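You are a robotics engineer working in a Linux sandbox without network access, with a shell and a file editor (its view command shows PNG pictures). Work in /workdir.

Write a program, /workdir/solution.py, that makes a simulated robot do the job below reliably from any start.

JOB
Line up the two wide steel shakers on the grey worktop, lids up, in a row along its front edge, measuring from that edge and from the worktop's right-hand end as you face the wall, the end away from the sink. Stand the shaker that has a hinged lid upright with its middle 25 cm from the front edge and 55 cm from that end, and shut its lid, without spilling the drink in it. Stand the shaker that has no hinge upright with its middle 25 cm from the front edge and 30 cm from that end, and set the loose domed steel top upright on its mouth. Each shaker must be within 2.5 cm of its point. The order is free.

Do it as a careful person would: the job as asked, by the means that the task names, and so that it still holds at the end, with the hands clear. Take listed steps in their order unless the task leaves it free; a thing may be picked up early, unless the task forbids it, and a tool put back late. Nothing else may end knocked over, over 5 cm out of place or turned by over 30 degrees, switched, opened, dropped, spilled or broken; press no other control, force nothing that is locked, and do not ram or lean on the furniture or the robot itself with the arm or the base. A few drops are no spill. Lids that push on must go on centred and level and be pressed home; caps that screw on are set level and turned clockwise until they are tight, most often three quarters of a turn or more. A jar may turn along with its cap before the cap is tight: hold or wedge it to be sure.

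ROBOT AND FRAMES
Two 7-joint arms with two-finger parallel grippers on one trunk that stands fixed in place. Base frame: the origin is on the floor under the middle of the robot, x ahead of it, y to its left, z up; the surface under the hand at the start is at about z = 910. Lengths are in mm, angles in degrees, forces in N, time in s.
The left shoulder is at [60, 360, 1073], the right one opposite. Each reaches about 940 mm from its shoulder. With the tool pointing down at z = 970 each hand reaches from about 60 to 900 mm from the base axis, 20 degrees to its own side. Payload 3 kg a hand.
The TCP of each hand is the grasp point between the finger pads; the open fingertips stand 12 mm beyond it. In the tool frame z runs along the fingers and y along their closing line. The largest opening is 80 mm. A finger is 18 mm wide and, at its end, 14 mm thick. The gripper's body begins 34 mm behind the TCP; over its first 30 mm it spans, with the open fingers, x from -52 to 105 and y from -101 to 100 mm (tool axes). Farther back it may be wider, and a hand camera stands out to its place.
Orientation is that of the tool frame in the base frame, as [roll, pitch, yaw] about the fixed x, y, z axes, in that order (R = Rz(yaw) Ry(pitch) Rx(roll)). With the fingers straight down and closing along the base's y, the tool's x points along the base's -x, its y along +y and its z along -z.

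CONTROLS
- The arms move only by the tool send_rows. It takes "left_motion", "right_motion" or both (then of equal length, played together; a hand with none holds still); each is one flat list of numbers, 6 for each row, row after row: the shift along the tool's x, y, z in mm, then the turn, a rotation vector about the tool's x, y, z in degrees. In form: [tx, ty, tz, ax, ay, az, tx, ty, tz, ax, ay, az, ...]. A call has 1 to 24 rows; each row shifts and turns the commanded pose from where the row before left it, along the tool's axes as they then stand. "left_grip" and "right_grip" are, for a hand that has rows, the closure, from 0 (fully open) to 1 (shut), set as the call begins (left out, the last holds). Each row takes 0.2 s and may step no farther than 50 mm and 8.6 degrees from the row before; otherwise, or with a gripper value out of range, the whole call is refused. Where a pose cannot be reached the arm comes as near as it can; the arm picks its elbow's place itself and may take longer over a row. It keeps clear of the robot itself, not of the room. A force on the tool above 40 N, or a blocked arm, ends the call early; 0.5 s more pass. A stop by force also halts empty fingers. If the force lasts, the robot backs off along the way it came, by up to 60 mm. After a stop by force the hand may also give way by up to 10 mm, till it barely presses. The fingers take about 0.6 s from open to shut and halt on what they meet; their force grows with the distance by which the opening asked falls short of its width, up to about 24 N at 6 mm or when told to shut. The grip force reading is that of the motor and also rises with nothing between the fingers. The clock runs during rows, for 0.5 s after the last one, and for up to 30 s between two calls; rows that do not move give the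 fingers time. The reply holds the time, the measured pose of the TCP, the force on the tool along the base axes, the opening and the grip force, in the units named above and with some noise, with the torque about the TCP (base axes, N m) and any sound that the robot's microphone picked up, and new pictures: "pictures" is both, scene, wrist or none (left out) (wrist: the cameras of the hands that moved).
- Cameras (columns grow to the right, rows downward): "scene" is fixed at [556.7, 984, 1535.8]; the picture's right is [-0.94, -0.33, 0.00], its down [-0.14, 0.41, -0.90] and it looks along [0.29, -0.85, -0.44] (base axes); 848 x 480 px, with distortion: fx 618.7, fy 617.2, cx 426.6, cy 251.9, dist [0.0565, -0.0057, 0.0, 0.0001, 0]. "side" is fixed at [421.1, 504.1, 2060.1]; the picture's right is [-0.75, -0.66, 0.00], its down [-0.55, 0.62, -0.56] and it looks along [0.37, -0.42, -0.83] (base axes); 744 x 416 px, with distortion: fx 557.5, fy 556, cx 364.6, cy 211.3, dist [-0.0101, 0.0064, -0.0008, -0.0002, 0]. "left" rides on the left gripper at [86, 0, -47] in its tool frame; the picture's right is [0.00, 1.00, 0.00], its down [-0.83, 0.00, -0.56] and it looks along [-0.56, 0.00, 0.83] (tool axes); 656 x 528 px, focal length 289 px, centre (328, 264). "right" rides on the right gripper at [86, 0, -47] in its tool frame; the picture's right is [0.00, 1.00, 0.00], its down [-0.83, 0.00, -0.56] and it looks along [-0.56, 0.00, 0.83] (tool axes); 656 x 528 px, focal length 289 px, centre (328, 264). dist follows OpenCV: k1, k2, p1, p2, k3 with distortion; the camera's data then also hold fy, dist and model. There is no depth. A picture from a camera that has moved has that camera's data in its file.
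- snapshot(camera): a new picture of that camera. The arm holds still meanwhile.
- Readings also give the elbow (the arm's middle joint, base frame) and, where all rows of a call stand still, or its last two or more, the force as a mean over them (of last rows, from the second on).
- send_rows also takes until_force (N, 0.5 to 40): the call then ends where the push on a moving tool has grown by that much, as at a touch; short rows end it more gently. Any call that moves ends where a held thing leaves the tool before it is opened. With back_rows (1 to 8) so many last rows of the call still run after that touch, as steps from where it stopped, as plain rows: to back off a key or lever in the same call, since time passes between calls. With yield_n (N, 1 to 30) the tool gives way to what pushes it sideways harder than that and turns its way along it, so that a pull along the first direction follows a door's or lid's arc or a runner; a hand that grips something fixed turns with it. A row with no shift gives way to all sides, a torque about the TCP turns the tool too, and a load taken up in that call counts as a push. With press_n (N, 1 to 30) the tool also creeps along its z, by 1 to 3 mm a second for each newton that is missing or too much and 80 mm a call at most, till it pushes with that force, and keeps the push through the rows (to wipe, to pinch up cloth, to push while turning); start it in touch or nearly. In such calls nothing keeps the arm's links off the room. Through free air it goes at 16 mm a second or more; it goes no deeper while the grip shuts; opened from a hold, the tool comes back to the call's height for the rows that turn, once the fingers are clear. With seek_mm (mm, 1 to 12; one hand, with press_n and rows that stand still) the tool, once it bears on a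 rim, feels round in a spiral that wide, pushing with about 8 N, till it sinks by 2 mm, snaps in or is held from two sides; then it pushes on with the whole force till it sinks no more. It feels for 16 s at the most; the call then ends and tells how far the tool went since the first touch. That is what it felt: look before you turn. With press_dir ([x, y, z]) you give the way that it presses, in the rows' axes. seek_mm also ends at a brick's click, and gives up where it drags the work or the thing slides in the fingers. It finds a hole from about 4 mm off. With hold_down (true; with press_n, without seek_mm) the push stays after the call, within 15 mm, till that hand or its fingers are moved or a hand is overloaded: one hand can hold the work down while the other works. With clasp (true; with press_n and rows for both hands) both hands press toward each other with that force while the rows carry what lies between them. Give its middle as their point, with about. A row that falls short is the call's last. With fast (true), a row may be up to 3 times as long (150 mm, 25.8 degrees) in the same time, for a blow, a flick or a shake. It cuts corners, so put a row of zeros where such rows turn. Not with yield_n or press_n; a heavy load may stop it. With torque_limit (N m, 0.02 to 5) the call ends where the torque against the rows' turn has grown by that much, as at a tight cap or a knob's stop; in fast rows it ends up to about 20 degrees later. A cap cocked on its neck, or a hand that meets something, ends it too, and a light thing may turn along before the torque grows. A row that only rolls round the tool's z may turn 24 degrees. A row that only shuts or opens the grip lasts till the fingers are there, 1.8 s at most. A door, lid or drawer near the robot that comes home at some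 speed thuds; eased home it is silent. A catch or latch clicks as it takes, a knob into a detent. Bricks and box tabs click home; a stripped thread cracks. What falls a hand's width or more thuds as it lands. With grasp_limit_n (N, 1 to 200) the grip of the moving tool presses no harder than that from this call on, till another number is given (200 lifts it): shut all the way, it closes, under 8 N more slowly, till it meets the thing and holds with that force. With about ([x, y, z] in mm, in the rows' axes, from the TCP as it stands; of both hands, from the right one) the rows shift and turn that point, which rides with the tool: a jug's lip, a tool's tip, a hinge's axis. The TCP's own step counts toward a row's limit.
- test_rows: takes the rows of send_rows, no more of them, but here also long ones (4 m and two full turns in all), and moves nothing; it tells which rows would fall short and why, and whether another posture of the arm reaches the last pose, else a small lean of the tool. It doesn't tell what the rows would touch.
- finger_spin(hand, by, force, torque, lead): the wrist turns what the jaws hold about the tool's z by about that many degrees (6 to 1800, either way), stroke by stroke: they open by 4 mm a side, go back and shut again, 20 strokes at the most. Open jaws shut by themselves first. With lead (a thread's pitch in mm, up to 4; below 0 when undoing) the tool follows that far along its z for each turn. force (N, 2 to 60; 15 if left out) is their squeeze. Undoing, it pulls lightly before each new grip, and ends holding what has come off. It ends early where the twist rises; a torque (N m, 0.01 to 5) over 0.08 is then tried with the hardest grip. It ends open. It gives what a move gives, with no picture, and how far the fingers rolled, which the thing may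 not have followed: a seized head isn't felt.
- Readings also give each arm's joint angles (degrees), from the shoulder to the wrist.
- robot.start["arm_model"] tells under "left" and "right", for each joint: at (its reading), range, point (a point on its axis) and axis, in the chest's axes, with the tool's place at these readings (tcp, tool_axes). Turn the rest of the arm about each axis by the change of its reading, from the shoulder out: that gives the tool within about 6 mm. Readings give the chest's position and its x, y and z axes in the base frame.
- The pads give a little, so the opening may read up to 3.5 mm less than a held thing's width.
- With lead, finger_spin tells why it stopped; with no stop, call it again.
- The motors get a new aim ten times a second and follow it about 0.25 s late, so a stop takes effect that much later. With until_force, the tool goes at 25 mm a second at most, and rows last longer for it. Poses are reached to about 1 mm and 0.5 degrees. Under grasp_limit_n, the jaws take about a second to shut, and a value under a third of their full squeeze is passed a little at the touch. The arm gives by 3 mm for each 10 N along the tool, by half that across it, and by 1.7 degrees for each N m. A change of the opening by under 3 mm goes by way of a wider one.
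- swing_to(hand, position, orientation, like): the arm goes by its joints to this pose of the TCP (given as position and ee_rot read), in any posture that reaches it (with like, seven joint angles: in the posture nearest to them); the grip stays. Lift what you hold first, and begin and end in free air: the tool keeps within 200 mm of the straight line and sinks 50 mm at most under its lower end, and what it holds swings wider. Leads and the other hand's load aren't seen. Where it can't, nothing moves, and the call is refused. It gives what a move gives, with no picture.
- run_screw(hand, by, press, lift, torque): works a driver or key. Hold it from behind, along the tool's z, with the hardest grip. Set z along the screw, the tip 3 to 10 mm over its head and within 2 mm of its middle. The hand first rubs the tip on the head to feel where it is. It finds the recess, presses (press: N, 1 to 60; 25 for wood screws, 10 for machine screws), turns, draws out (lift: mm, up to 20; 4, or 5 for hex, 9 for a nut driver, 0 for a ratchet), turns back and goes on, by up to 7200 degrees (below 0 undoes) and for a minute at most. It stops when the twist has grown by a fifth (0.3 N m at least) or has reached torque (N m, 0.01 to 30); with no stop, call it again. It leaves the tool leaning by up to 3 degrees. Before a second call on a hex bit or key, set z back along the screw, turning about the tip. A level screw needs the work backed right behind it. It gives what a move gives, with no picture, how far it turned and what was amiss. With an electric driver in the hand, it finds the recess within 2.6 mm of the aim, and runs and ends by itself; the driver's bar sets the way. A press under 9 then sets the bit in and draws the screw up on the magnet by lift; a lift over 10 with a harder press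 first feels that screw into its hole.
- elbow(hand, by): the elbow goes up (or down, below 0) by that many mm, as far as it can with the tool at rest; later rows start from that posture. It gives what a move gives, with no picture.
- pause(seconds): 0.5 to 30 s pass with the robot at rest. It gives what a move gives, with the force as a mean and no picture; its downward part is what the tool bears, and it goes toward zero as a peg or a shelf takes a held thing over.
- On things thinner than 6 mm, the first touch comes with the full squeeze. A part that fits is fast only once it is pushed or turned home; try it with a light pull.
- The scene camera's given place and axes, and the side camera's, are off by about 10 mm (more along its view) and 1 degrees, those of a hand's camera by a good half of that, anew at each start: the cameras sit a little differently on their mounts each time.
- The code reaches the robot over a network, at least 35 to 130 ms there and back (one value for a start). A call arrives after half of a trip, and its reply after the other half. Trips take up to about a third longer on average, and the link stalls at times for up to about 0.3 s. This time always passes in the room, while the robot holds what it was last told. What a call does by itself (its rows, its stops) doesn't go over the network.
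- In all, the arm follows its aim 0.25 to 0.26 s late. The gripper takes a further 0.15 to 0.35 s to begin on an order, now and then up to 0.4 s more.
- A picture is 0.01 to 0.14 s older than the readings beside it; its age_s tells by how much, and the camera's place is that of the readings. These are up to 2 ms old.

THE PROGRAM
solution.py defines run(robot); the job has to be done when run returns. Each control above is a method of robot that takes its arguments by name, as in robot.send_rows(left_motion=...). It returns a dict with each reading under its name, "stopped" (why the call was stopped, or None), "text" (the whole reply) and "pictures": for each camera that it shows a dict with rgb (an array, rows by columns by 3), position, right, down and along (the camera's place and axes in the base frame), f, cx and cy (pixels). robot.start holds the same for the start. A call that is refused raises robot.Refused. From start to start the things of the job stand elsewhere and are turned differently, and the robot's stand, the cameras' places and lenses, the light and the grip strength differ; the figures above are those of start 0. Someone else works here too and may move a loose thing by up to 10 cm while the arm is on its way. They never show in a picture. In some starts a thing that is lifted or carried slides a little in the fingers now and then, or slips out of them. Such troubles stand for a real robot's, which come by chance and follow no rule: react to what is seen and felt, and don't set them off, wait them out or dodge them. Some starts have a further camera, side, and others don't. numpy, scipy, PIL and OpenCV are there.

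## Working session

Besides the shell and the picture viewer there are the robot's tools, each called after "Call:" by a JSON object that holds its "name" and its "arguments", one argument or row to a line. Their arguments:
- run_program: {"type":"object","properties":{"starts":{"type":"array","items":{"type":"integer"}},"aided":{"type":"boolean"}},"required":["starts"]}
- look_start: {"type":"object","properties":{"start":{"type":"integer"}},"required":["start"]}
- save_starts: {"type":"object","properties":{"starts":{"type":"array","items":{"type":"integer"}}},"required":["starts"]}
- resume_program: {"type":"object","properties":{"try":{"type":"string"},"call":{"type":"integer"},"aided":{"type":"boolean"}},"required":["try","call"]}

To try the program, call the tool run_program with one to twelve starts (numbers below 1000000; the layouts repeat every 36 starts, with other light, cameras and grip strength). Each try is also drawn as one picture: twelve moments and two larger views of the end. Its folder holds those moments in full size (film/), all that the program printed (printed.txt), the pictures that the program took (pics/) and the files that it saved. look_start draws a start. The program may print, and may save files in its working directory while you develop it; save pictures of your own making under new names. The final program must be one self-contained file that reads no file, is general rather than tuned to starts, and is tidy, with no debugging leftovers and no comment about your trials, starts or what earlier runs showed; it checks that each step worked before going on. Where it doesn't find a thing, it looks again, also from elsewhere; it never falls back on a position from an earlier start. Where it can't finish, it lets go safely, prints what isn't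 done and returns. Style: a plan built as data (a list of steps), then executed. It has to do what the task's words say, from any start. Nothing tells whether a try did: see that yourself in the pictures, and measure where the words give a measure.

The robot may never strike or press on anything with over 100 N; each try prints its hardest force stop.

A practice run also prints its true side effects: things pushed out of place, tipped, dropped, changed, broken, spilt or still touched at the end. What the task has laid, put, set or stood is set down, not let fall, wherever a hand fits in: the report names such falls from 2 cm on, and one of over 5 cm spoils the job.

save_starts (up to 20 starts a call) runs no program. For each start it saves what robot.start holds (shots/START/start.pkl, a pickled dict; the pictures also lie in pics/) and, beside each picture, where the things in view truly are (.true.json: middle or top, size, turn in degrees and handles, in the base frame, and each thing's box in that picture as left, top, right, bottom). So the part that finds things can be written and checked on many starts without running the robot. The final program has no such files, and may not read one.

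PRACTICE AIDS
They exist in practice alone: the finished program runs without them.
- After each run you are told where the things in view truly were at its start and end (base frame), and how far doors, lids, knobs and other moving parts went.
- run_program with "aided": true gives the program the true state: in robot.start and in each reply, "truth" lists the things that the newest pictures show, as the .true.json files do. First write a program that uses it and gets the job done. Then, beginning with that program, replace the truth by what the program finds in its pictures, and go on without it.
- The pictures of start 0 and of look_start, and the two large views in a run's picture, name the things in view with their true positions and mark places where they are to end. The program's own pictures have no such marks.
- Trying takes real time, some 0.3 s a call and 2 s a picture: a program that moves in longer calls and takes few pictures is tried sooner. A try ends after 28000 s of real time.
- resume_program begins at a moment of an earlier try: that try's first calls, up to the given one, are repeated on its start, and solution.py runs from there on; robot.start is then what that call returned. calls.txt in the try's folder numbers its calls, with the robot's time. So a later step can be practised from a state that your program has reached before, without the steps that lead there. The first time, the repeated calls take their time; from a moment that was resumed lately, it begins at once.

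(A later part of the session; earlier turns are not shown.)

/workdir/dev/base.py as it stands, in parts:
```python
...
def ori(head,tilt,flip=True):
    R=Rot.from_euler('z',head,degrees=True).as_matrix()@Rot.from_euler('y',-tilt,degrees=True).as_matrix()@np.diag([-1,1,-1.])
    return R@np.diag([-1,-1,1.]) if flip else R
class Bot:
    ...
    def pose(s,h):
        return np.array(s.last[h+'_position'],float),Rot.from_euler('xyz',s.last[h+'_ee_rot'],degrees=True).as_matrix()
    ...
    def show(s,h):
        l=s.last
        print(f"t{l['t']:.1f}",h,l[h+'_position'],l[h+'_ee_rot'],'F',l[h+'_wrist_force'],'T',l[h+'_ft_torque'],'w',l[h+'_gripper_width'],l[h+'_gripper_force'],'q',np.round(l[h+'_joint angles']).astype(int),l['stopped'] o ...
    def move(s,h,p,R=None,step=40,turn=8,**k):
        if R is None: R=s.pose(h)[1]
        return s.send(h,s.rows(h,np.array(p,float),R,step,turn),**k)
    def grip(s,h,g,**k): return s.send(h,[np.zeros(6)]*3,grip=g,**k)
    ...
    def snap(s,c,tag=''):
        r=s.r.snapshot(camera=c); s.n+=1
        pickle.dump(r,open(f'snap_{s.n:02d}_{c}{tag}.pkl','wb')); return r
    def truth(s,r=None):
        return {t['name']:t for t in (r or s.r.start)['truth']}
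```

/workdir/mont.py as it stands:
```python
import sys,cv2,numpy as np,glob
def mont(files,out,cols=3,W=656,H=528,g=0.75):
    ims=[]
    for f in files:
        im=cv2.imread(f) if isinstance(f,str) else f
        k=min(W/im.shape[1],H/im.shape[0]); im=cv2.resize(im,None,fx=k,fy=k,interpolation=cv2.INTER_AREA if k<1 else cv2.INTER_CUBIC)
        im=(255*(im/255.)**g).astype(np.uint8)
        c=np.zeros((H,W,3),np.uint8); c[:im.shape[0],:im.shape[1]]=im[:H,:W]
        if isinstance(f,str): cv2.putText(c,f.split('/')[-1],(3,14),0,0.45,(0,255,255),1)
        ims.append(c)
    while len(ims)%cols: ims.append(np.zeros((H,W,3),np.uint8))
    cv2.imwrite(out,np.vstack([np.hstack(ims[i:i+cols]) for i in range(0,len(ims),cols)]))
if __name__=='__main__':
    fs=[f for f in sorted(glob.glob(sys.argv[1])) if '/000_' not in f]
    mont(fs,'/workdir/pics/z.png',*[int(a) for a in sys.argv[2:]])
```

View /workdir/pics/z.png

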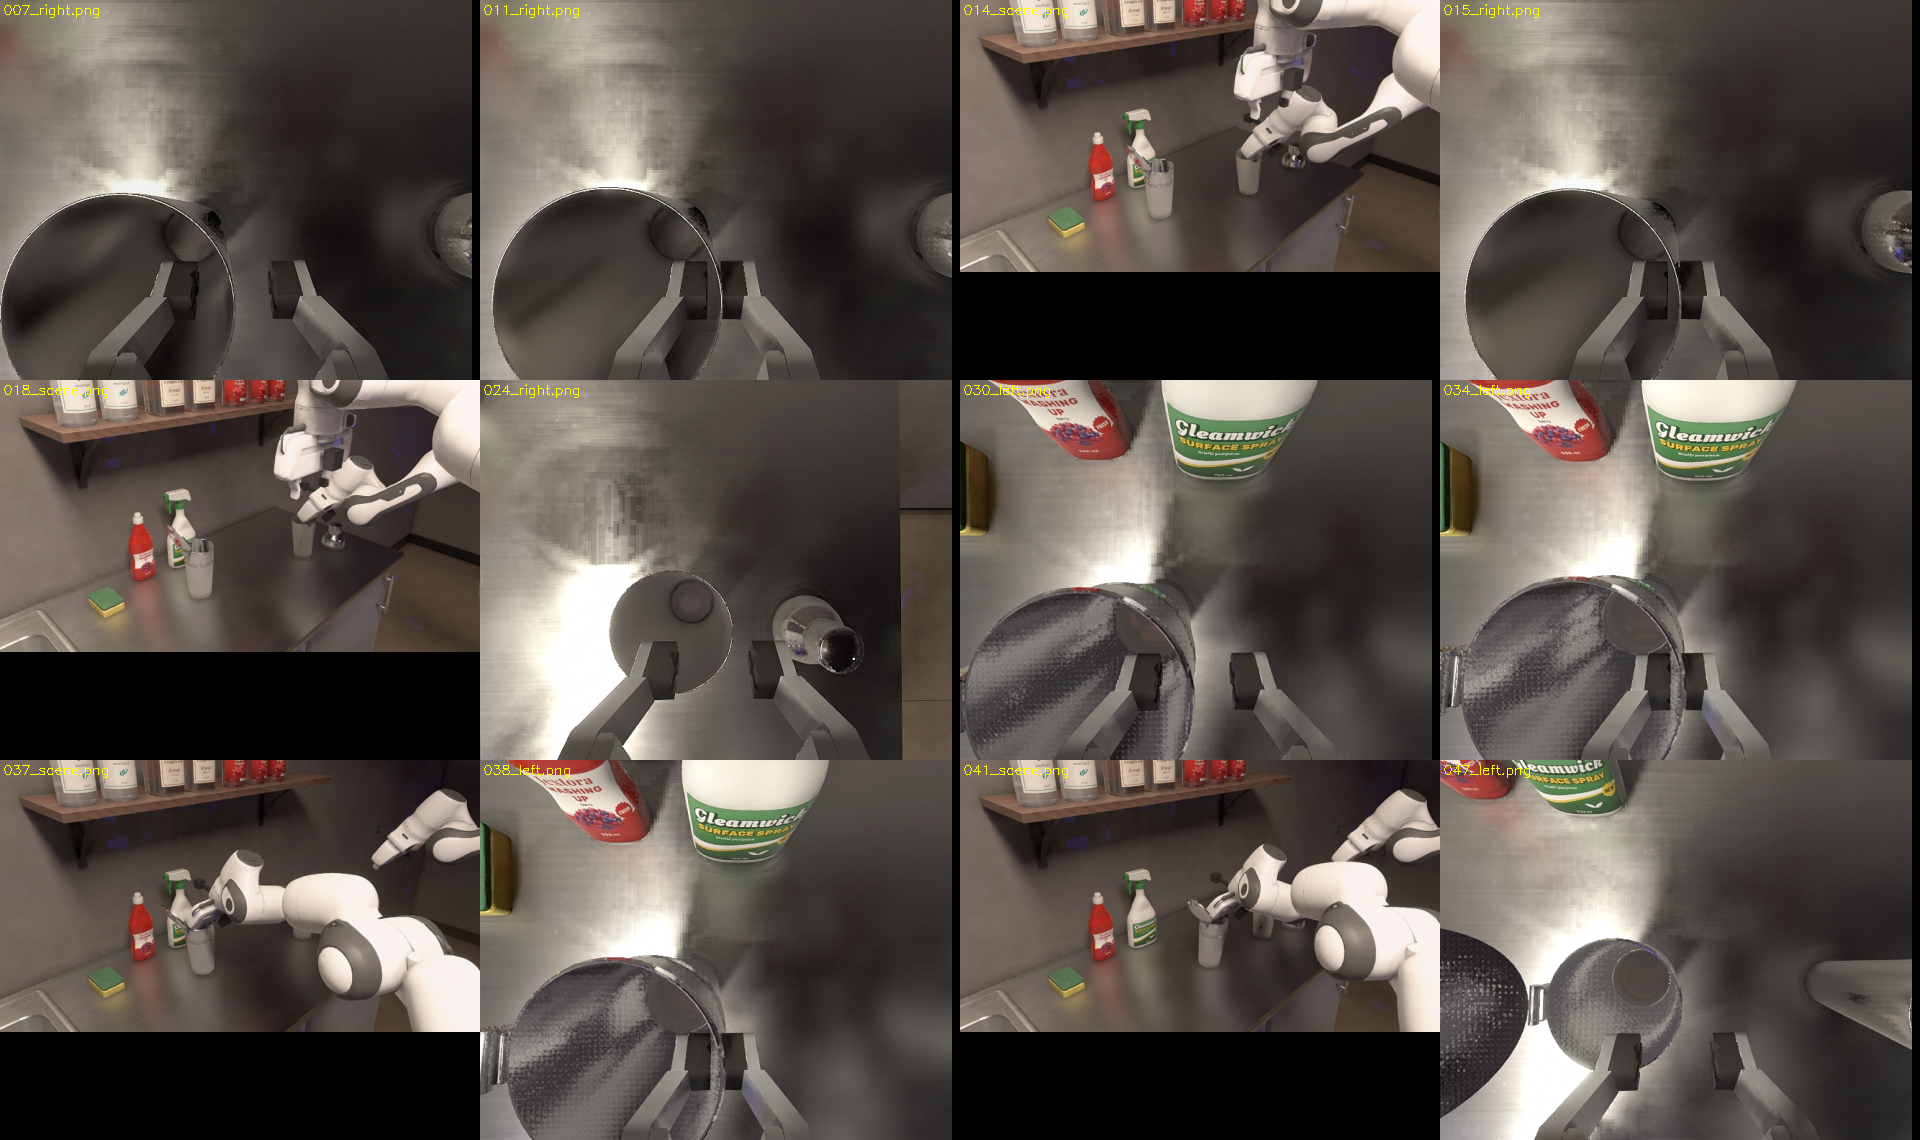

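```bash
cd /workdir; cat > dev/e3.py <<'E'
def tr(b,cam,names):
    T=b.truth(b.snap(cam))
    for n in names:
        if n in T: print('   TRUTH',n,{k:T[n][k] for k in T[n] if k in('centre','yaw','tilt','foot_top_z','now')})
    return T
def rot(ax,a): return Rot.from_euler(ax,a,degrees=True).as_matrix()
def run(robot):
    b=Bot(robot); h='left'
    b.move(h,b.pose(h)[0]+[-40,0,100],ori(0,34),grip=1)
    T=tr(b,h,['shaker lid','steel shaker'])
    piv=np.array(T['shaker lid']['pivot']); H=np.array(T['steel shaker']['centre'])
    u=H-piv; u[2]=0; u/=np.linalg.norm(u); Z=np.array([0,0,1.])
    R=ori(-20,34)
    def at(a,r=82,off=16):
        a=np.radians(a); return piv+r*(u*np.cos(a)+Z*np.sin(a))+off*(-u*np.sin(a)+Z*np.cos(a))
    p=at(120,85,35)
    b.move(h,[p[0],p[1],1225],R); b.move(h,p,R)
    for a in (110,95,80,65,50,35,20,10):
        b.move(h,at(a),R,step=8)
        tr(b,h if a!=80 else 'scene',['shaker lid'])
    r=b.move(h,at(0,70,0),R,step=3,until_force=8); print(r['text'][-300:])
    tr(b,h,['shaker lid','steel shaker'])
    b.move(h,b.pose(h)[0]+[-43,0,80],ori(0,34),grip=0)
    tr(b,h,['shaker lid','steel shaker'])
    b.move(h,[600,300,1250])
    h='right'
    b.move(h,[700,-300,1200],ori(0,34),grip=0)
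    T=tr(b,h,['shaker top','cocktail shaker'])
    D=np.array(T['shaker top']['centre']);C=np.array(T['cocktail shaker']['centre'])
    R=ori(45,34)
    b.move(h,[D[0],D[1],1100],R); b.move(h,[D[0],D[1],987],R,step=10,until_force=5)
    b.snap(h); b.grip(h,1); b.grip(h,1)
    b.move(h,[D[0],D[1],1000],R,step=5); tr(b,h,['shaker top'])
    b.move(h,[D[0],D[1],1160],R,step=20); tr(b,h,['shaker top'])
    R=ori(10,34)
    b.move(h,[C[0]-70,C[1],1160],R,step=20); tr(b,h,['shaker top'])
    b.move(h,[C[0],C[1],1140],R,step=20); tr(b,h,['shaker top'])
    r=b.move(h,[C[0],C[1],1105],R,step=3,until_force=4); print(r['text'][-300:]); tr(b,'scene',['shaker top','cocktail shaker'])
    b.grip(h,0)
    b.move(h,[C[0]-43,C[1],1220],R); tr(b,h,['shaker top','cocktail shaker'])
E
cat dev/base.py dev/e3.py > solution.py; tail -3 runs/005_start4/calls.txt
```

```text
39 53.0 s send_rows
40 54.0 s send_rows
41 54.2 s snapshot
```

Call:
{"name": "resume_program", "arguments": {
  "try": "runs/005_start4",
  "call": 40,
  "aided": true
}}

```text
start 4: the program ran to its end; ended at 104 s after 45 calls; force stops 0; side effects: cocktail shaker lid was dropped, not set down; picture: runs/006_start4/film.png
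truly, at the start (base frame, mm): steel shaker middle [862.0, 200.0, 993.0], turned 0.0 degrees; right back bar worktop top [838.0, 17.0, 910.0], turned -90.0 degrees; shaker lid middle [862.0, 271.0, 1122.0], turned to 115.2 degrees (shut 0.0, open 120.0); cocktail shaker middle [747.0, -74.0, 981.0], turned -88.0 degrees; shaker top middle [746.0, -361.0, 956.0], turned -89.0 degrees
truly, at the end (base frame, mm): steel shaker middle [792.0, 51.0, 993.0], turned 0.0 degrees; right back bar worktop top [838.0, 17.0, 910.0], turned -90.0 degrees; shaker lid middle [792.0, 49.0, 1080.0], turned to -0.0 degrees (shut 0.0, open 120.0); cocktail shaker middle [781.0, -211.0, 981.0], turned -91.0 degrees; shaker top middle [748.0, -344.0, 956.0], turned -94.0 degrees; liqueur bottle middle [964.0, -226.0, 1556.0], turned -101.0 degrees; liqueur bottle middle [966.0, -134.0, 1556.0], turned -81.0 degrees; liqueur bottle middle [967.0, -42.0, 1556.0], turned -104.0 degrees
truly, parts that move: shaker lid turns from 0 (shut) to 120 (open) degrees: 115.2 at the start, -0 to 120 on the way, -0 at the end; spray bottle trigger turns from 0 (shut) to 20 (open) degrees: -0 at the start, -0 to -0 on the way, -0 at the end
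.8, 45.1] F [0.5, -0.5, -0.5] T [0.01, 0.04, 0.0] w 44.8 26.7 q [ 108  -78  -92  107  -72   51 -194]  []
t90.9 right [745.8, -360.8, 999.7] [-179.7, -34.1, 44.9] F [-0.6, 0.5, -1.8] T [-0.05, 0.01, -0.01] w 44.8 26.9 q [ 108  -78  -91  106  -71   52 -194]  []
   TRUTH shaker top {'centre': [746.0, -360.0, 968.0], 'yaw': -89.0, 'tilt': 0, 'foot_top_z': [922.0, 1015.0]}
t93.4 right [746.3, -361.5, 1160.5] [179.7, -34.1, 45.2] F [0.2, -0.7, -0.5] T [-0.01, 0.02, 0.04] w 44.8 26.7 q [ 110  -70  -78   97  -60   65 -195]  []
   TRUTH shaker top {'centre': [747.0, -361.0, 1129.0], 'yaw': -89.0, 'tilt': 0, 'foot_top_z': [1082.0, 1175.0]}
t95.7 right [718.4, -240.6, 1160.2] [180.0, -34.0, 17.0] F [-0.6, 0.5, -0.4] T [-0.13, 0.04, -0.07] w 0.0 21.6 q [ 114  -55  -81  108  -72   56 -148] stopped in row 8 (right hand): the held thing left the tool; the commanded pose is now the measured one [('heard', 'thud')]
   TRUTH shaker top {'centre': [748.0, -344.0, 956.0], 'yaw': -94.0, 'tilt': 0, 'foot_top_z': [910.0, 1003.0]}
t97.3 right [781.4, -212.8, 1139.2] [-179.8, -33.9, 9.6] F [0.5, -0.8, -0.2] T [0.01, 0.0, 0.02] w 0.0 21.4 q [ 130  -54  -93   94  -74   57 -141]  []
   TRUTH shaker top {'centre': [748.0, -344.0, 956.0], 'yaw': -94.0, 'tilt': 0, 'foot_top_z': [910.0, 1003.0]}
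t100.5 right [780.5, -212.2, 1105.3] [179.7, -34.3, 10.4] F [0.1, 0.0, 0.0] T [0.02, -0.02, -0.03] w 0.0 21.1 q [ 130  -54  -96   97  -77   54 -139]  []
0.0
right_gripper_force: 21.1
right_joint angles: [129.6, -54.5, -95.5, 97.2, -77.2, 53.5, -139.2]
right_elbow: [291.4, -506.3, 1251.3]
right joints allow a turn about the tool's z of: [280.0, -70.0]
chest position: [-0.1, -0.1, 1073.0]
chest axes: [[1.0, 0.0, 0.0], [0.0, 1.0, 0.0], [0.0, 0.0, 1.0]]
   TRUTH shaker top {'centre': [748.0, -344.0, 956.0], 'yaw': -94.0, 'tilt': 0, 'foot_top_z': [910.0, 1003.0]}
   TRUTH cocktail shaker {'centre': [781.0, -211.0, 981.0], 'yaw': -91.0, 'tilt': 0, 'foot_top_z': [910.0, 1052.0]}
t102.7 right [780.4, -212.3, 1105.3] [179.7, -34.3, 10.4] F [-0.4, -0.1, -0.4] T [0.01, -0.02, -0.01] w 79.7 0.0 q [ 130  -54  -96   97  -77   54 -139]  []
t104.2 right [738.0, -211.2, 1219.0] [179.8, -33.8, 9.8] F [-0.2, 0.1, -0.5] T [0.02, 0.0, 0.02] w 79.7 0.1 q [ 123  -49  -82   97  -68   64 -142]  []
   TRUTH shaker top {'centre': [748.0, -344.0, 956.0], 'yaw': -94.0, 'tilt': 0, 'foot_top_z': [910.0, 1003.0]}
   TRUTH cocktail shaker {'centre': [781.0, -211.0, 981.0], 'yaw': -91.0, 'tilt': 0, 'foot_top_z': [910.0, 1052.0]}
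```

```bash
cd /workdir; grep -v '^right_\|^left_\|^chest' runs/006_start4/printed.txt | head -42 | cut -c1-200; ls runs/006_start4/pics | grep png | tr '\n' ' '; python3 - <<'E'
from mont import *
fs=[f for f in sorted(glob.glob('runs/006_start4/pics/*.png')) if '/000_' not in f]
fs=fs[-21:]
mont([fs[i] for i in (0,2,3,6,9,10,11,12,13,14,15,19)],'pics/z.png',4,480,380)
E
```

```text
t52.5 left [742.7, 12.1, 1220.3] [179.8, -33.8, 0.2] F [-0.5, 0.2, -1.3] T [0.04, -0.01, 0.03] w 0.0 20.7 q [  34   22   -5   77  -18   52 -143]  []
   TRUTH shaker lid {'centre': [792.0, 125.0, 1120.0], 'now': 120.0}
   TRUTH steel shaker {'centre': [792.0, 51.0, 993.0], 'yaw': 0.0, 'tilt': 0, 'foot_top_z': [910.0, 1075.0]}
t55.1 left [793.0, 168.8, 1224.6] [-179.7, -34.1, -20.0] F [0.0, -0.2, 1.3] T [0.03, -0.02, 0.02] w 0.0 20.6 q [  13   18    2   84    4   44 -188]  []
t57.1 left [791.6, 173.2, 1134.7] [179.8, -34.0, -19.7] F [0.1, 0.1, 0.3] T [0.03, 0.01, 0.05] w 0.0 20.8 q [  14   20    0   95    7   32 -190]  []
t58.7 left [792.1, 143.5, 1149.4] [179.8, -33.9, -20.2] F [-0.1, -0.8, -0.5] T [-0.04, 0.0, -0.04] w 0.0 21.0 q [  16   21    0   92    4   34 -187]  []
   TRUTH shaker lid {'centre': [792.0, 111.0, 1126.0], 'now': 101.6}
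t60.1 left [791.7, 121.1, 1158.1] [179.9, -33.9, -19.7] F [-0.2, 0.3, 0.9] T [0.01, -0.02, 0.0] w 0.0 20.6 q [  18   22   -1   89    2   36 -183]  []
   TRUTH shaker lid {'centre': [792.0, 99.0, 1128.0], 'now': 88.0}
t61.5 left [792.1, 100.5, 1161.2] [-179.6, -34.1, -20.4] F [0.0, 0.5, 0.0] T [0.01, 0.02, 0.01] w 0.0 21.2 q [  20   23    0   87    0   37 -181]  []
   TRUTH shaker lid {'centre': [792.0, 86.0, 1126.0], 'now': 73.2}
t62.9 left [792.3, 79.2, 1160.4] [179.8, -33.9, -20.0] F [-0.1, 0.4, 0.4] T [0.02, -0.02, 0.01] w 0.0 20.4 q [  21   24    0   84    0   38 -179]  []
   TRUTH shaker lid {'centre': [792.0, 75.0, 1121.0], 'now': 58.7}
t64.2 left [791.2, 58.2, 1150.7] [180.0, -34.2, -19.8] F [0.7, -0.6, 0.2] T [-0.03, 0.01, 0.02] w 0.0 20.6 q [  23   26   -1   83   -2   37 -176]  []
   TRUTH shaker lid {'centre': [792.0, 63.0, 1112.0], 'now': 41.6}
t65.6 left [792.5, 41.6, 1137.6] [180.0, -34.2, -19.8] F [0.9, -0.4, -0.1] T [-0.05, -0.02, 0.02] w 0.0 21.2 q [  24   28   -1   82   -3   36 -174]  []
   TRUTH shaker lid {'centre': [792.0, 56.0, 1104.0], 'now': 29.0}
t67.0 left [792.2, 26.9, 1120.8] [-179.7, -33.8, -20.4] F [0.5, -0.8, 0.5] T [-0.02, 0.0, 0.01] w 0.0 20.7 q [  25   30   -1   81   -4   35 -173]  []
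   TRUTH shaker lid {'centre': [792.0, 51.0, 1093.0], 'now': 14.9}
t68.3 left [791.6, 21.0, 1107.2] [179.7, -33.9, -19.6] F [1.1, 0.2, -1.0] T [0.0, -0.01, -0.01] w 0.0 20.3 q [  26   31   -1   82   -4   34 -172]  []
   TRUTH shaker lid {'centre': [792.0, 50.0, 1084.0], 'now': 5.1}
t70.5 left [791.6, 24.5, 1100.7] [179.9, -34.2, -19.9] F [-0.6, 0.2, 2.2] T [0.05, 0.01, 0.0] w 0.0 20.5 q [  25   31    0   83   -5   32 -172] stopped in row 7 (left hand): the force on the tool chan
 the tool's z of: [50.0, -320.0]
stopped in row 7 (left hand): the force on the tool changed by as much as was asked; the commanded pose now lies on the row's line, as far along as the tool got
   TRUTH shaker lid {'centre': [792.0, 49.0, 1080.0], 'now': -0.0}
   TRUTH steel shaker {'centre': [792.0, 51.0, 993.0], 'yaw': 0.0, 'tilt': 0, 'foot_top_z': [910.0, 1075.0]}
t72.0 left [747.8, 24.1, 1180.0] [-180.0, -33.7, -0.2] F [-0.1, 0.0, -0.5] T [-0.01, 0.0, -0.03] w 79.5 0.1 q [  36   22  -10   83  -16   46 -144]  []
   TRUTH shaker lid {'centre': [792.0, 49.0, 1080.0], 'now': -0.0}
   TRUTH steel shaker {'centre': [792.0, 51.0, 993.0], 'yaw': 0.0, 'tilt': 0, 'foot_top_z': [910.0, 1075.0]}
t75.3 left [602.2, 298.8, 1250.0] [-180.0, -33.7, -0.2] F [0.2, 0.4, -0.8] T [0.03, 0.03, -0.04] w 79.5 0.0 q [  29  -22  -19  126  -18   43 -162]  []
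t76.5 right [699.5, -299.8, 1199.2] [179.8, -33.7, 0.0] F [-0.9, -0.2, 0.1] T [0.0, -0.02, 0.0] w 79.7 0.0 q [  20   -3  -14  115   -7   34 -169]  []
   TRUTH shaker top {'centre': [746.0, -361.0, 956.0], 'yaw': -89.0, 'tilt': 0, 'foot_top_z': [910.0, 1003.0]}
   TRUTH cocktail shaker {'centre': [781.0, -211.0, 981.0], 'yaw': -91.0, 'tilt': 0, 'foot_top_z': [910.0, 1052.0]}
t81.2 right [747.3, -360.2, 1100.3] [179.8, -34.3, 45.3] F [-0.2, 0.3, -0.9] T [0.0, 0.01, 0.0] w 79.7 0.3 q [ 109  -74  -82  102  -65   61 -194]  []
t86.4 right [744.9, -360.9, 987.5] [179.8, -33.8, 45.2] F [-0.2, -0.8, -0.1] T [0.01, 0.0, 0.01] w 79.7 0.1 q [ 108  -78  -92  107  -72   51 -194]  []
t88.4 right [745.0, -361.0, 987.7] [179.9, -33.8, 45.1] F [0.6, 0.0, -0.5] T [0.01, 0.03, -0.04] w 44.8 26.9 q [ 108  -78  -92  107  -72   51 -194]  []
t89.7 right [745.0, -361.0, 987.7] [179.9, -33.8, 45.1] F [0.5, -0.5, -0.5] T [0.01, 0.04, 0.0] w 44.8 26.7 q [ 108  -78  -92  107  -72   51 -194]  []
t90.9 right [745.8, -360.8, 999.7] [-179.7, -34.1, 44.9] F [-0.6, 0.5, -1.8] T [-0.05, 0.01, -0.01] w 44.8 26.9 q [ 108  -78  -91  106  -71   52 -194]  []
   TRUTH shaker top {'centre': [746.0, -360.0, 968.0], 'yaw': -89.0, 'tilt': 0, 'foot_top_z': [922.0, 1015.0]}
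t93.4 right [746.3, -361.5, 1160.5] [179.7, -34.1, 45.2] F [0.2, -0.7, -0.5] T [-0.01, 0.02, 0.04] w 44.8 26.7 q [ 110  -70  -78   97  -60   65 -195]  []
   TRUTH shaker top {'centre': [747.0, -361.0, 1129.0], 'yaw': -89.0, 'tilt': 0, 'foot_top_z': [1082.0, 1175.0]}
t95.7 right [718.4, -240.6, 1160.2] [180.0, -34.0, 17.0] F [-0.6, 0.5, -0.4] T [-0.13, 0.04, -0.07] w 0.0 21.6 q [ 114  -55  -81  108  -72   56 -148] stopped in row 8 (right hand): the held thing left
051_left.png 056_left.png 058_left.png 060_scene.png 062_left.png 064_left.png 066_left.png 069_left.png 071_left.png 073_left.png 075_left.png 079_right.png 084_right.png 088_right.png 091_right.png 093_right.png 095_right.png 098_scene.png 101_right.png Traceback (most recent call last):
  File "<stdin>", line 4, in <module>
IndexError: list index out of range
```

View /workdir/pics/z.png

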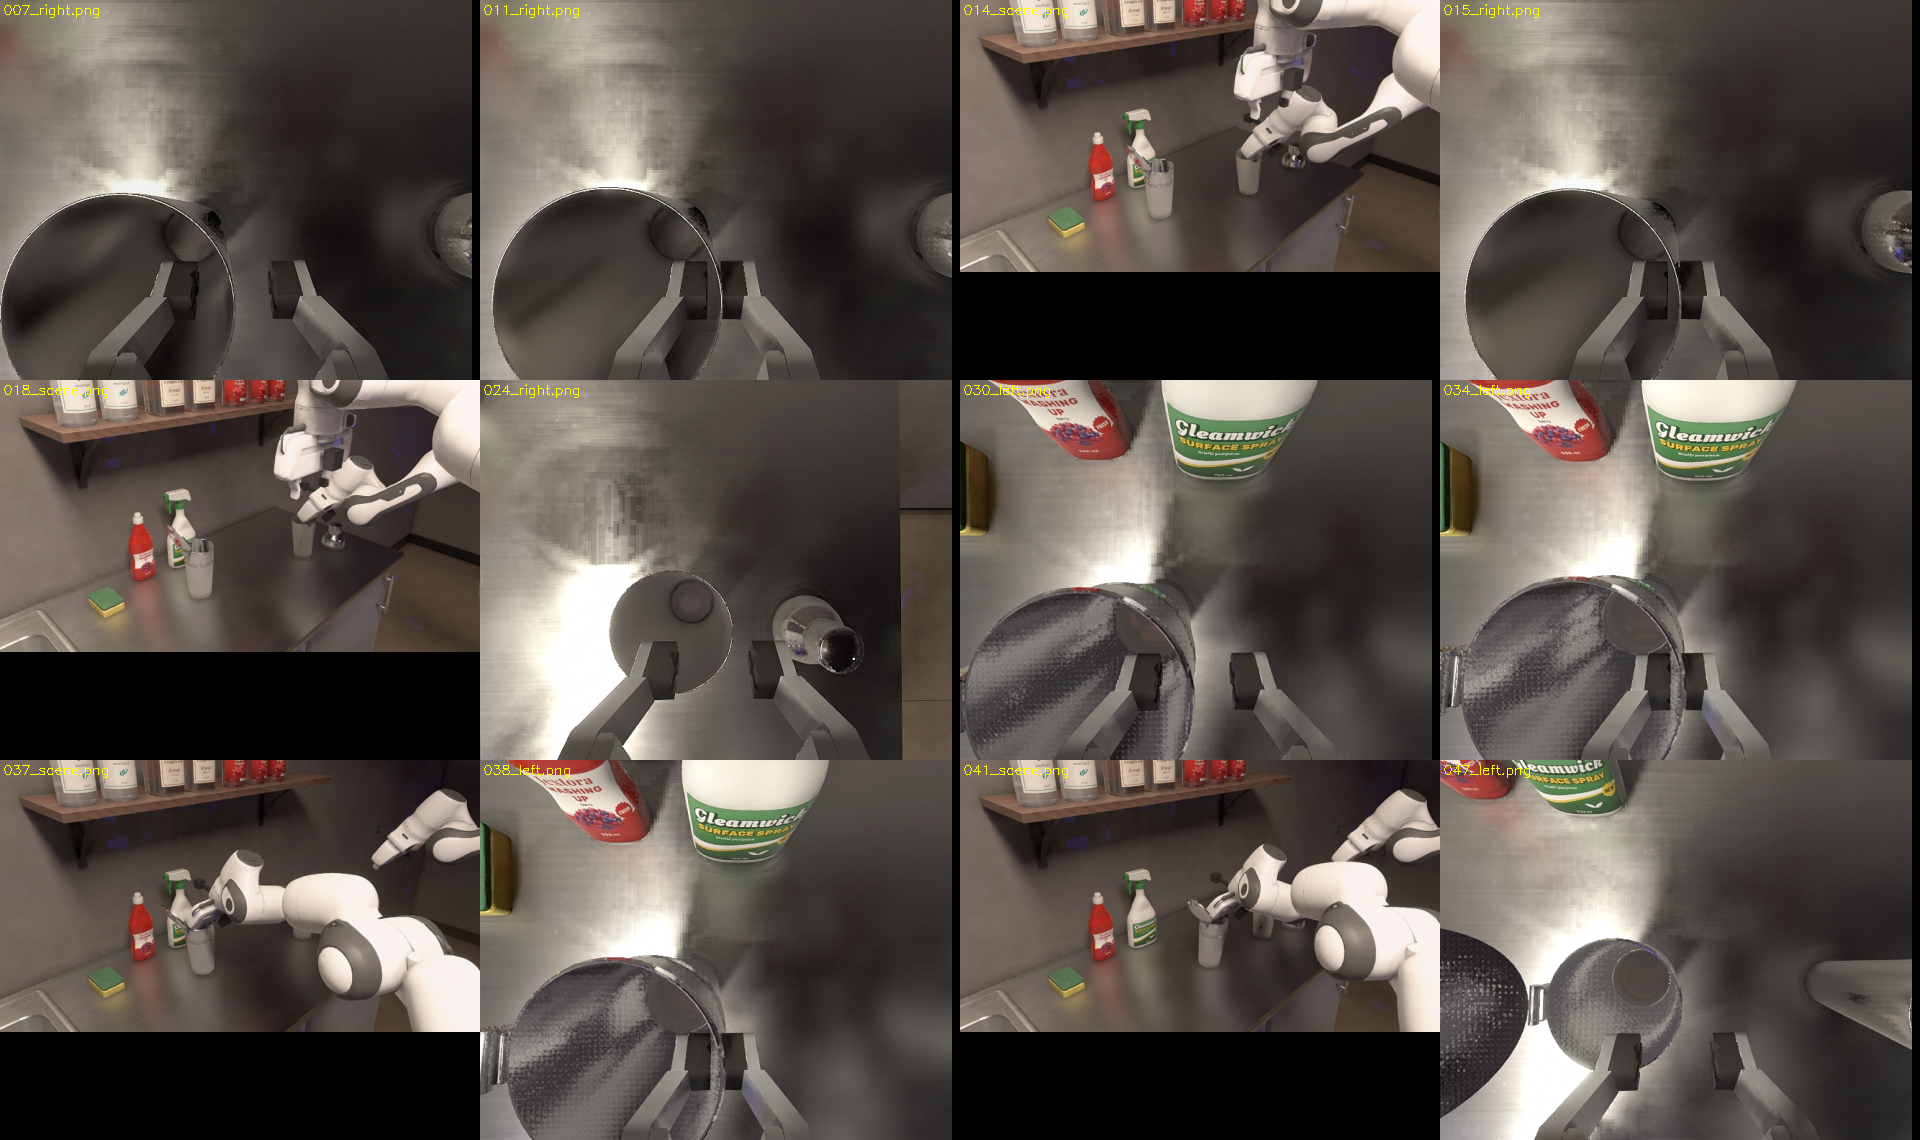

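```bash
cd /workdir; python3 - <<'E'
from mont import *
d='runs/006_start4/pics/'
mont([d+n+'.png' for n in '051_left 060_scene 073_left 075_left 084_right 088_right 091_right 093_right'.split()],'pics/z.png',4,480,380)
E
```

```text
(no output)
```

View /workdir/pics/z.png

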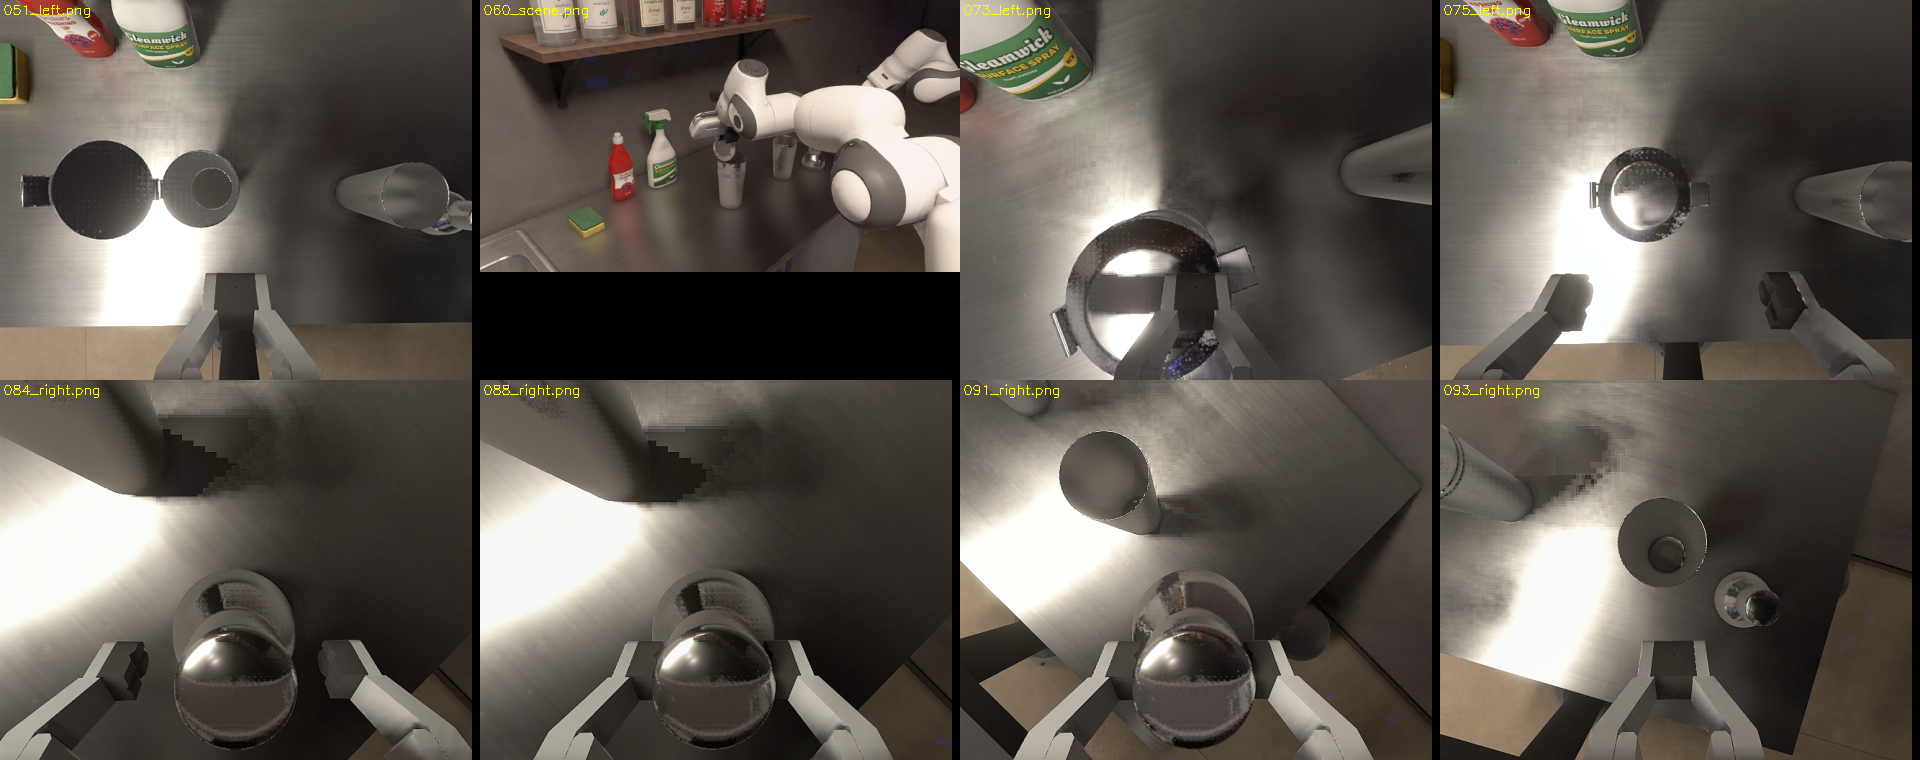

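```bash
cd /workdir; cat > dev/e4.py <<'E'
def tr(b,cam,names):
    T=b.truth(b.snap(cam))
    for n in names:
        if n in T: print('   TRUTH',n,{k:T[n][k] for k in T[n] if k in('centre','yaw','tilt','foot_top_z','now')})
    return T
def run(robot):
    b=Bot(robot)
    h='right'
    b.show=lambda h:None
    b.move(h,[700,-300,1200],ori(10,34),grip=0)
    N=['shaker top','cocktail shaker']
    T=tr(b,h,N)
    D=np.array(T['shaker top']['centre']);C=np.array(T['cocktail shaker']['centre'])
    R=ori(45,34)
    b.move(h,[D[0],D[1],1100],R); b.move(h,[D[0],D[1],985],R,step=20)
    for dx,dy,z0 in ((0,0,1150),(3,0,1150),(0,6,1150),(-9,0,1150)):
        b.grip(h,1); b.grip(h,1); print('w',b.last['right_gripper_width'])
        p=b.pose(h)[0]
        b.move(h,[p[0],p[1],z0],R,step=20)
        R=ori(10,34)
        b.move(h,[C[0]+dx,C[1]+dy,1140],R,step=20); b.grip(h,1); print('off',dx,dy); Bot.show(b,h); tr(b,h,N)
        r=b.move(h,[C[0]+dx,C[1]+dy,1105],R,step=3,until_force=3); Bot.show(b,h); tr(b,'scene',N)
        b.grip(h,0)
        b.move(h,[C[0],C[1],1180],R); b.move(h,[C[0]-43,C[1],1220],R); T=tr(b,h,N); b.snap('scene')
        D=np.array(T['shaker top']['centre']);C=np.array(T['cocktail shaker']['centre'])
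        b.move(h,[D[0],D[1],1180],R); b.move(h,D+[0,0,29],R,step=20)
E
cat dev/base.py dev/e4.py > solution.py; tail -3 runs/006_start4/calls.txt
```

```text
83 102.7 s send_rows
84 104.2 s send_rows
85 104.3 s snapshot
```

Call:
{"name": "resume_program", "arguments": {
  "try": "runs/006_start4",
  "call": 84,
  "aided": true
}}

```text
start 4: the program ran to its end; ended at 195 s after 64 calls; force stops 2, the hardest at 53 N; side effects: cocktail shaker tipped; cocktail shaker lid was dropped, not set down; cocktail shaker was dropped, not set down; picture: runs/007_start4/film.png
truly, at the start (base frame, mm): steel shaker middle [862.0, 200.0, 993.0], turned 0.0 degrees; right back bar worktop top [838.0, 17.0, 910.0], turned -90.0 degrees; shaker lid middle [862.0, 271.0, 1122.0], turned to 115.2 degrees (shut 0.0, open 120.0); cocktail shaker middle [747.0, -74.0, 981.0], turned -88.0 degrees; shaker top middle [746.0, -361.0, 956.0], turned -89.0 degrees
truly, at the end (base frame, mm): steel shaker middle [792.0, 51.0, 993.0], turned 0.0 degrees; right back bar worktop top [838.0, 17.0, 910.0], turned -90.0 degrees; shaker lid middle [792.0, 49.0, 1080.0], turned to -0.0 degrees (shut 0.0, open 120.0); cocktail shaker middle [630.0, -296.0, 946.0], turned -132.0 degrees; shaker top middle [834.0, -409.0, 944.0], turned -104.0 degrees
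truly, parts that move: shaker lid turns from 0 (shut) to 120 (open) degrees: 115.2 at the start, -0 to 120 on the way, -0 at the end; spray bottle trigger turns from 0 (shut) to 20 (open) degrees: -0 at the start, -0 to -0 on the way, -0 at the end
5]  []
   TRUTH shaker top {'centre': [676.0, -262.0, 1077.0], 'yaw': -91.0, 'tilt': 0, 'foot_top_z': [1030.0, 1123.0]}
   TRUTH cocktail shaker {'centre': [674.0, -261.0, 946.0], 'yaw': 17.0, 'tilt': 86, 'foot_top_z': [892.0, 1001.0]}
   TRUTH shaker top {'centre': [766.0, -325.0, 956.0], 'yaw': -150.0, 'tilt': 0, 'foot_top_z': [910.0, 1003.0]}
   TRUTH cocktail shaker {'centre': [671.0, -258.0, 946.0], 'yaw': 17.0, 'tilt': 86, 'foot_top_z': [892.0, 1000.0]}
w 45.1
off 0 6
t159.4 right [672.1, -252.0, 1140.0] [179.8, -34.0, 10.2] F [0.2, -0.2, -0.8] T [0.0, -0.02, 0.0] w 45.1 26.7 q [ 104  -51  -78  119  -73   54 -136]  []
   TRUTH shaker top {'centre': [670.0, -252.0, 1112.0], 'yaw': -151.0, 'tilt': 0, 'foot_top_z': [1065.0, 1158.0]}
   TRUTH cocktail shaker {'centre': [672.0, -257.0, 946.0], 'yaw': 22.0, 'tilt': 86, 'foot_top_z': [890.0, 1001.0]}
t162.6 right [670.9, -252.1, 1104.4] [-179.9, -34.4, 10.0] F [-0.2, 0.1, -1.7] T [-0.01, -0.01, -0.01] w 45.1 27.1 q [ 105  -51  -81  122  -77   50 -134]  []
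   TRUTH shaker top {'centre': [669.0, -252.0, 1076.0], 'yaw': -151.0, 'tilt': 0, 'foot_top_z': [1030.0, 1122.0]}
   TRUTH cocktail shaker {'centre': [672.0, -257.0, 946.0], 'yaw': 22.0, 'tilt': 86, 'foot_top_z': [890.0, 1001.0]}
   TRUTH shaker top {'centre': [848.0, -407.0, 944.0], 'yaw': -100.0, 'tilt': 104, 'foot_top_z': [888.0, 1000.0]}
   TRUTH cocktail shaker {'centre': [630.0, -296.0, 946.0], 'yaw': -132.0, 'tilt': 86, 'foot_top_z': [892.0, 1000.0]}
w 0.0
off -9 0
t182.1 right [622.3, -295.2, 1142.5] [179.9, -33.7, 10.0] F [-0.1, -0.2, 0.3] T [-0.01, 0.03, -0.05] w 0.0 21.0 q [  90  -54  -69  129  -72   55 -139]  []
   TRUTH shaker top {'centre': [834.0, -409.0, 944.0], 'yaw': -104.0, 'tilt': 104, 'foot_top_z': [878.0, 1010.0]}
   TRUTH cocktail shaker {'centre': [630.0, -296.0, 946.0], 'yaw': -132.0, 'tilt': 86, 'foot_top_z': [892.0, 1000.0]}
t185.5 right [620.5, -295.0, 1104.9] [179.9, -33.7, 10.0] F [-0.6, -0.6, 0.1] T [0.0, -0.04, 0.0] w 0.0 21.2 q [  90  -54  -73  132  -76   50 -136]  []
   TRUTH shaker top {'centre': [834.0, -409.0, 944.0], 'yaw': -104.0, 'tilt': 104, 'foot_top_z': [878.0, 1010.0]}
   TRUTH cocktail shaker {'centre': [630.0, -296.0, 946.0], 'yaw': -132.0, 'tilt': 86, 'foot_top_z': [892.0, 1000.0]}
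   TRUTH shaker top {'centre': [834.0, -409.0, 944.0], 'yaw': -104.0, 'tilt': 104, 'foot_top_z': [878.0, 1010.0]}
   TRUTH cocktail shaker {'centre': [630.0, -296.0, 946.0], 'yaw': -132.0, 'tilt': 86, 'foot_top_z': [892.0, 1000.0]}
```

```bash
cd /workdir; head -20 runs/007_start4/printed.txt | cut -c1-260; ls runs/007_start4/pics | grep png | tr '\n' ' '; sed -n 85,100p runs/007_start4/calls.txt;  python3 - <<'E'
from mont import *
fs=[f for f in sorted(glob.glob('runs/007_start4/pics/*.png')) if '/000_' not in f]
mont(fs[:8],'pics/z.png',4,480,380)
E
```

```text
   TRUTH shaker top {'centre': [762.0, -371.0, 956.0], 'yaw': -89.0, 'tilt': 0, 'foot_top_z': [910.0, 1003.0]}
   TRUTH cocktail shaker {'centre': [704.0, -300.0, 1129.0], 'yaw': -83.0, 'tilt': 1, 'foot_top_z': [1057.0, 1201.0]}
w 0.0
off 0 0
t117.7 right [705.1, -298.9, 1138.7] [179.9, -34.0, 9.7] F [-0.2, -0.6, -0.5] T [0.0, 0.03, 0.01] w 0.0 20.0 q [ 105  -54  -81  114  -73   54 -142]  []
   TRUTH shaker top {'centre': [762.0, -371.0, 956.0], 'yaw': -89.0, 'tilt': 0, 'foot_top_z': [910.0, 1003.0]}
   TRUTH cocktail shaker {'centre': [719.0, -310.0, 1055.0], 'yaw': -51.0, 'tilt': 29, 'foot_top_z': [973.0, 1137.0]}
t120.9 right [703.7, -301.0, 1105.2] [179.8, -34.0, 10.2] F [0.4, 0.9, 0.5] T [0.01, -0.04, -0.03] w 0.0 20.4 q [ 105  -54  -84  116  -76   51 -141]  []
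   TRUTH shaker top {'centre': [794.0, -406.0, 956.0], 'yaw': -91.0, 'tilt': 0, 'foot_top_z': [910.0, 1003.0]}
   TRUTH cocktail shaker {'centre': [674.0, -261.0, 946.0], 'yaw': 17.0, 'tilt': 86, 'foot_top_z': [892.0, 1000.0]}
   TRUTH shaker top {'centre': [794.0, -406.0, 956.0], 'yaw': -91.0, 'tilt': 0, 'foot_top_z': [910.0, 1003.0]}
   TRUTH cocktail shaker {'centre': [674.0, -261.0, 946.0], 'yaw': 17.0, 'tilt': 86, 'foot_top_z': [892.0, 1001.0]}
w 45.0
off 3 0
t139.0 right [677.1, -261.1, 1139.3] [-179.8, -34.0, 10.0] F [-0.3, -0.2, -0.6] T [0.01, -0.01, -0.01] w 45.0 26.1 q [ 104  -52  -78  119  -74   54 -137]  []
   TRUTH shaker top {'centre': [675.0, -261.0, 1111.0], 'yaw': -91.0, 'tilt': 1, 'foot_top_z': [1064.0, 1158.0]}
   TRUTH cocktail shaker {'centre': [674.0, -261.0, 946.0], 'yaw': 17.0, 'tilt': 86, 'foot_top_z': [892.0, 1001.0]}
t142.2 right [677.4, -261.8, 1104.7] [179.7, -34.4, 10.2] F [-0.8, 0.1, -1.2] T [-0.02, -0.04, 0.01] w 45.0 26.5 q [ 105  -52  -82  121  -77   50 -135]  []
   TRUTH shaker top {'centre': [676.0, -262.0, 1077.0], 'yaw': -91.0, 'tilt': 0, 'foot_top_z': [1030.0, 1123.0]}
   TRUTH cocktail shaker {'centre': [674.0, -261.0, 946.0], 'yaw': 17.0, 'tilt': 86, 'foot_top_z': [892.0, 1001.0]}
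106_right.png 116_right.png 118_scene.png 122_right.png 123_scene.png 132_right.png 135_scene.png 139_right.png 140_scene.png 149_right.png 151_scene.png 155_right.png 156_scene.png 165_right.png 167_scene.png 171_right.png 172_scene.png 85 108.2 s send_rows
86 108.3 s snapshot
87 110.0 s send_rows
88 111.1 s send_rows
89 112.8 s send_rows
90 114.0 s send_rows
91 114.8 s send_rows
92 116.5 s send_rows
93 117.7 s send_rows
94 117.8 s snapshot
95 120.9 s send_rows
96 121.0 s snapshot
97 122.9 s send_rows
98 123.9 s send_rows
99 125.0 s send_rows
100 125.1 s snapshot
```

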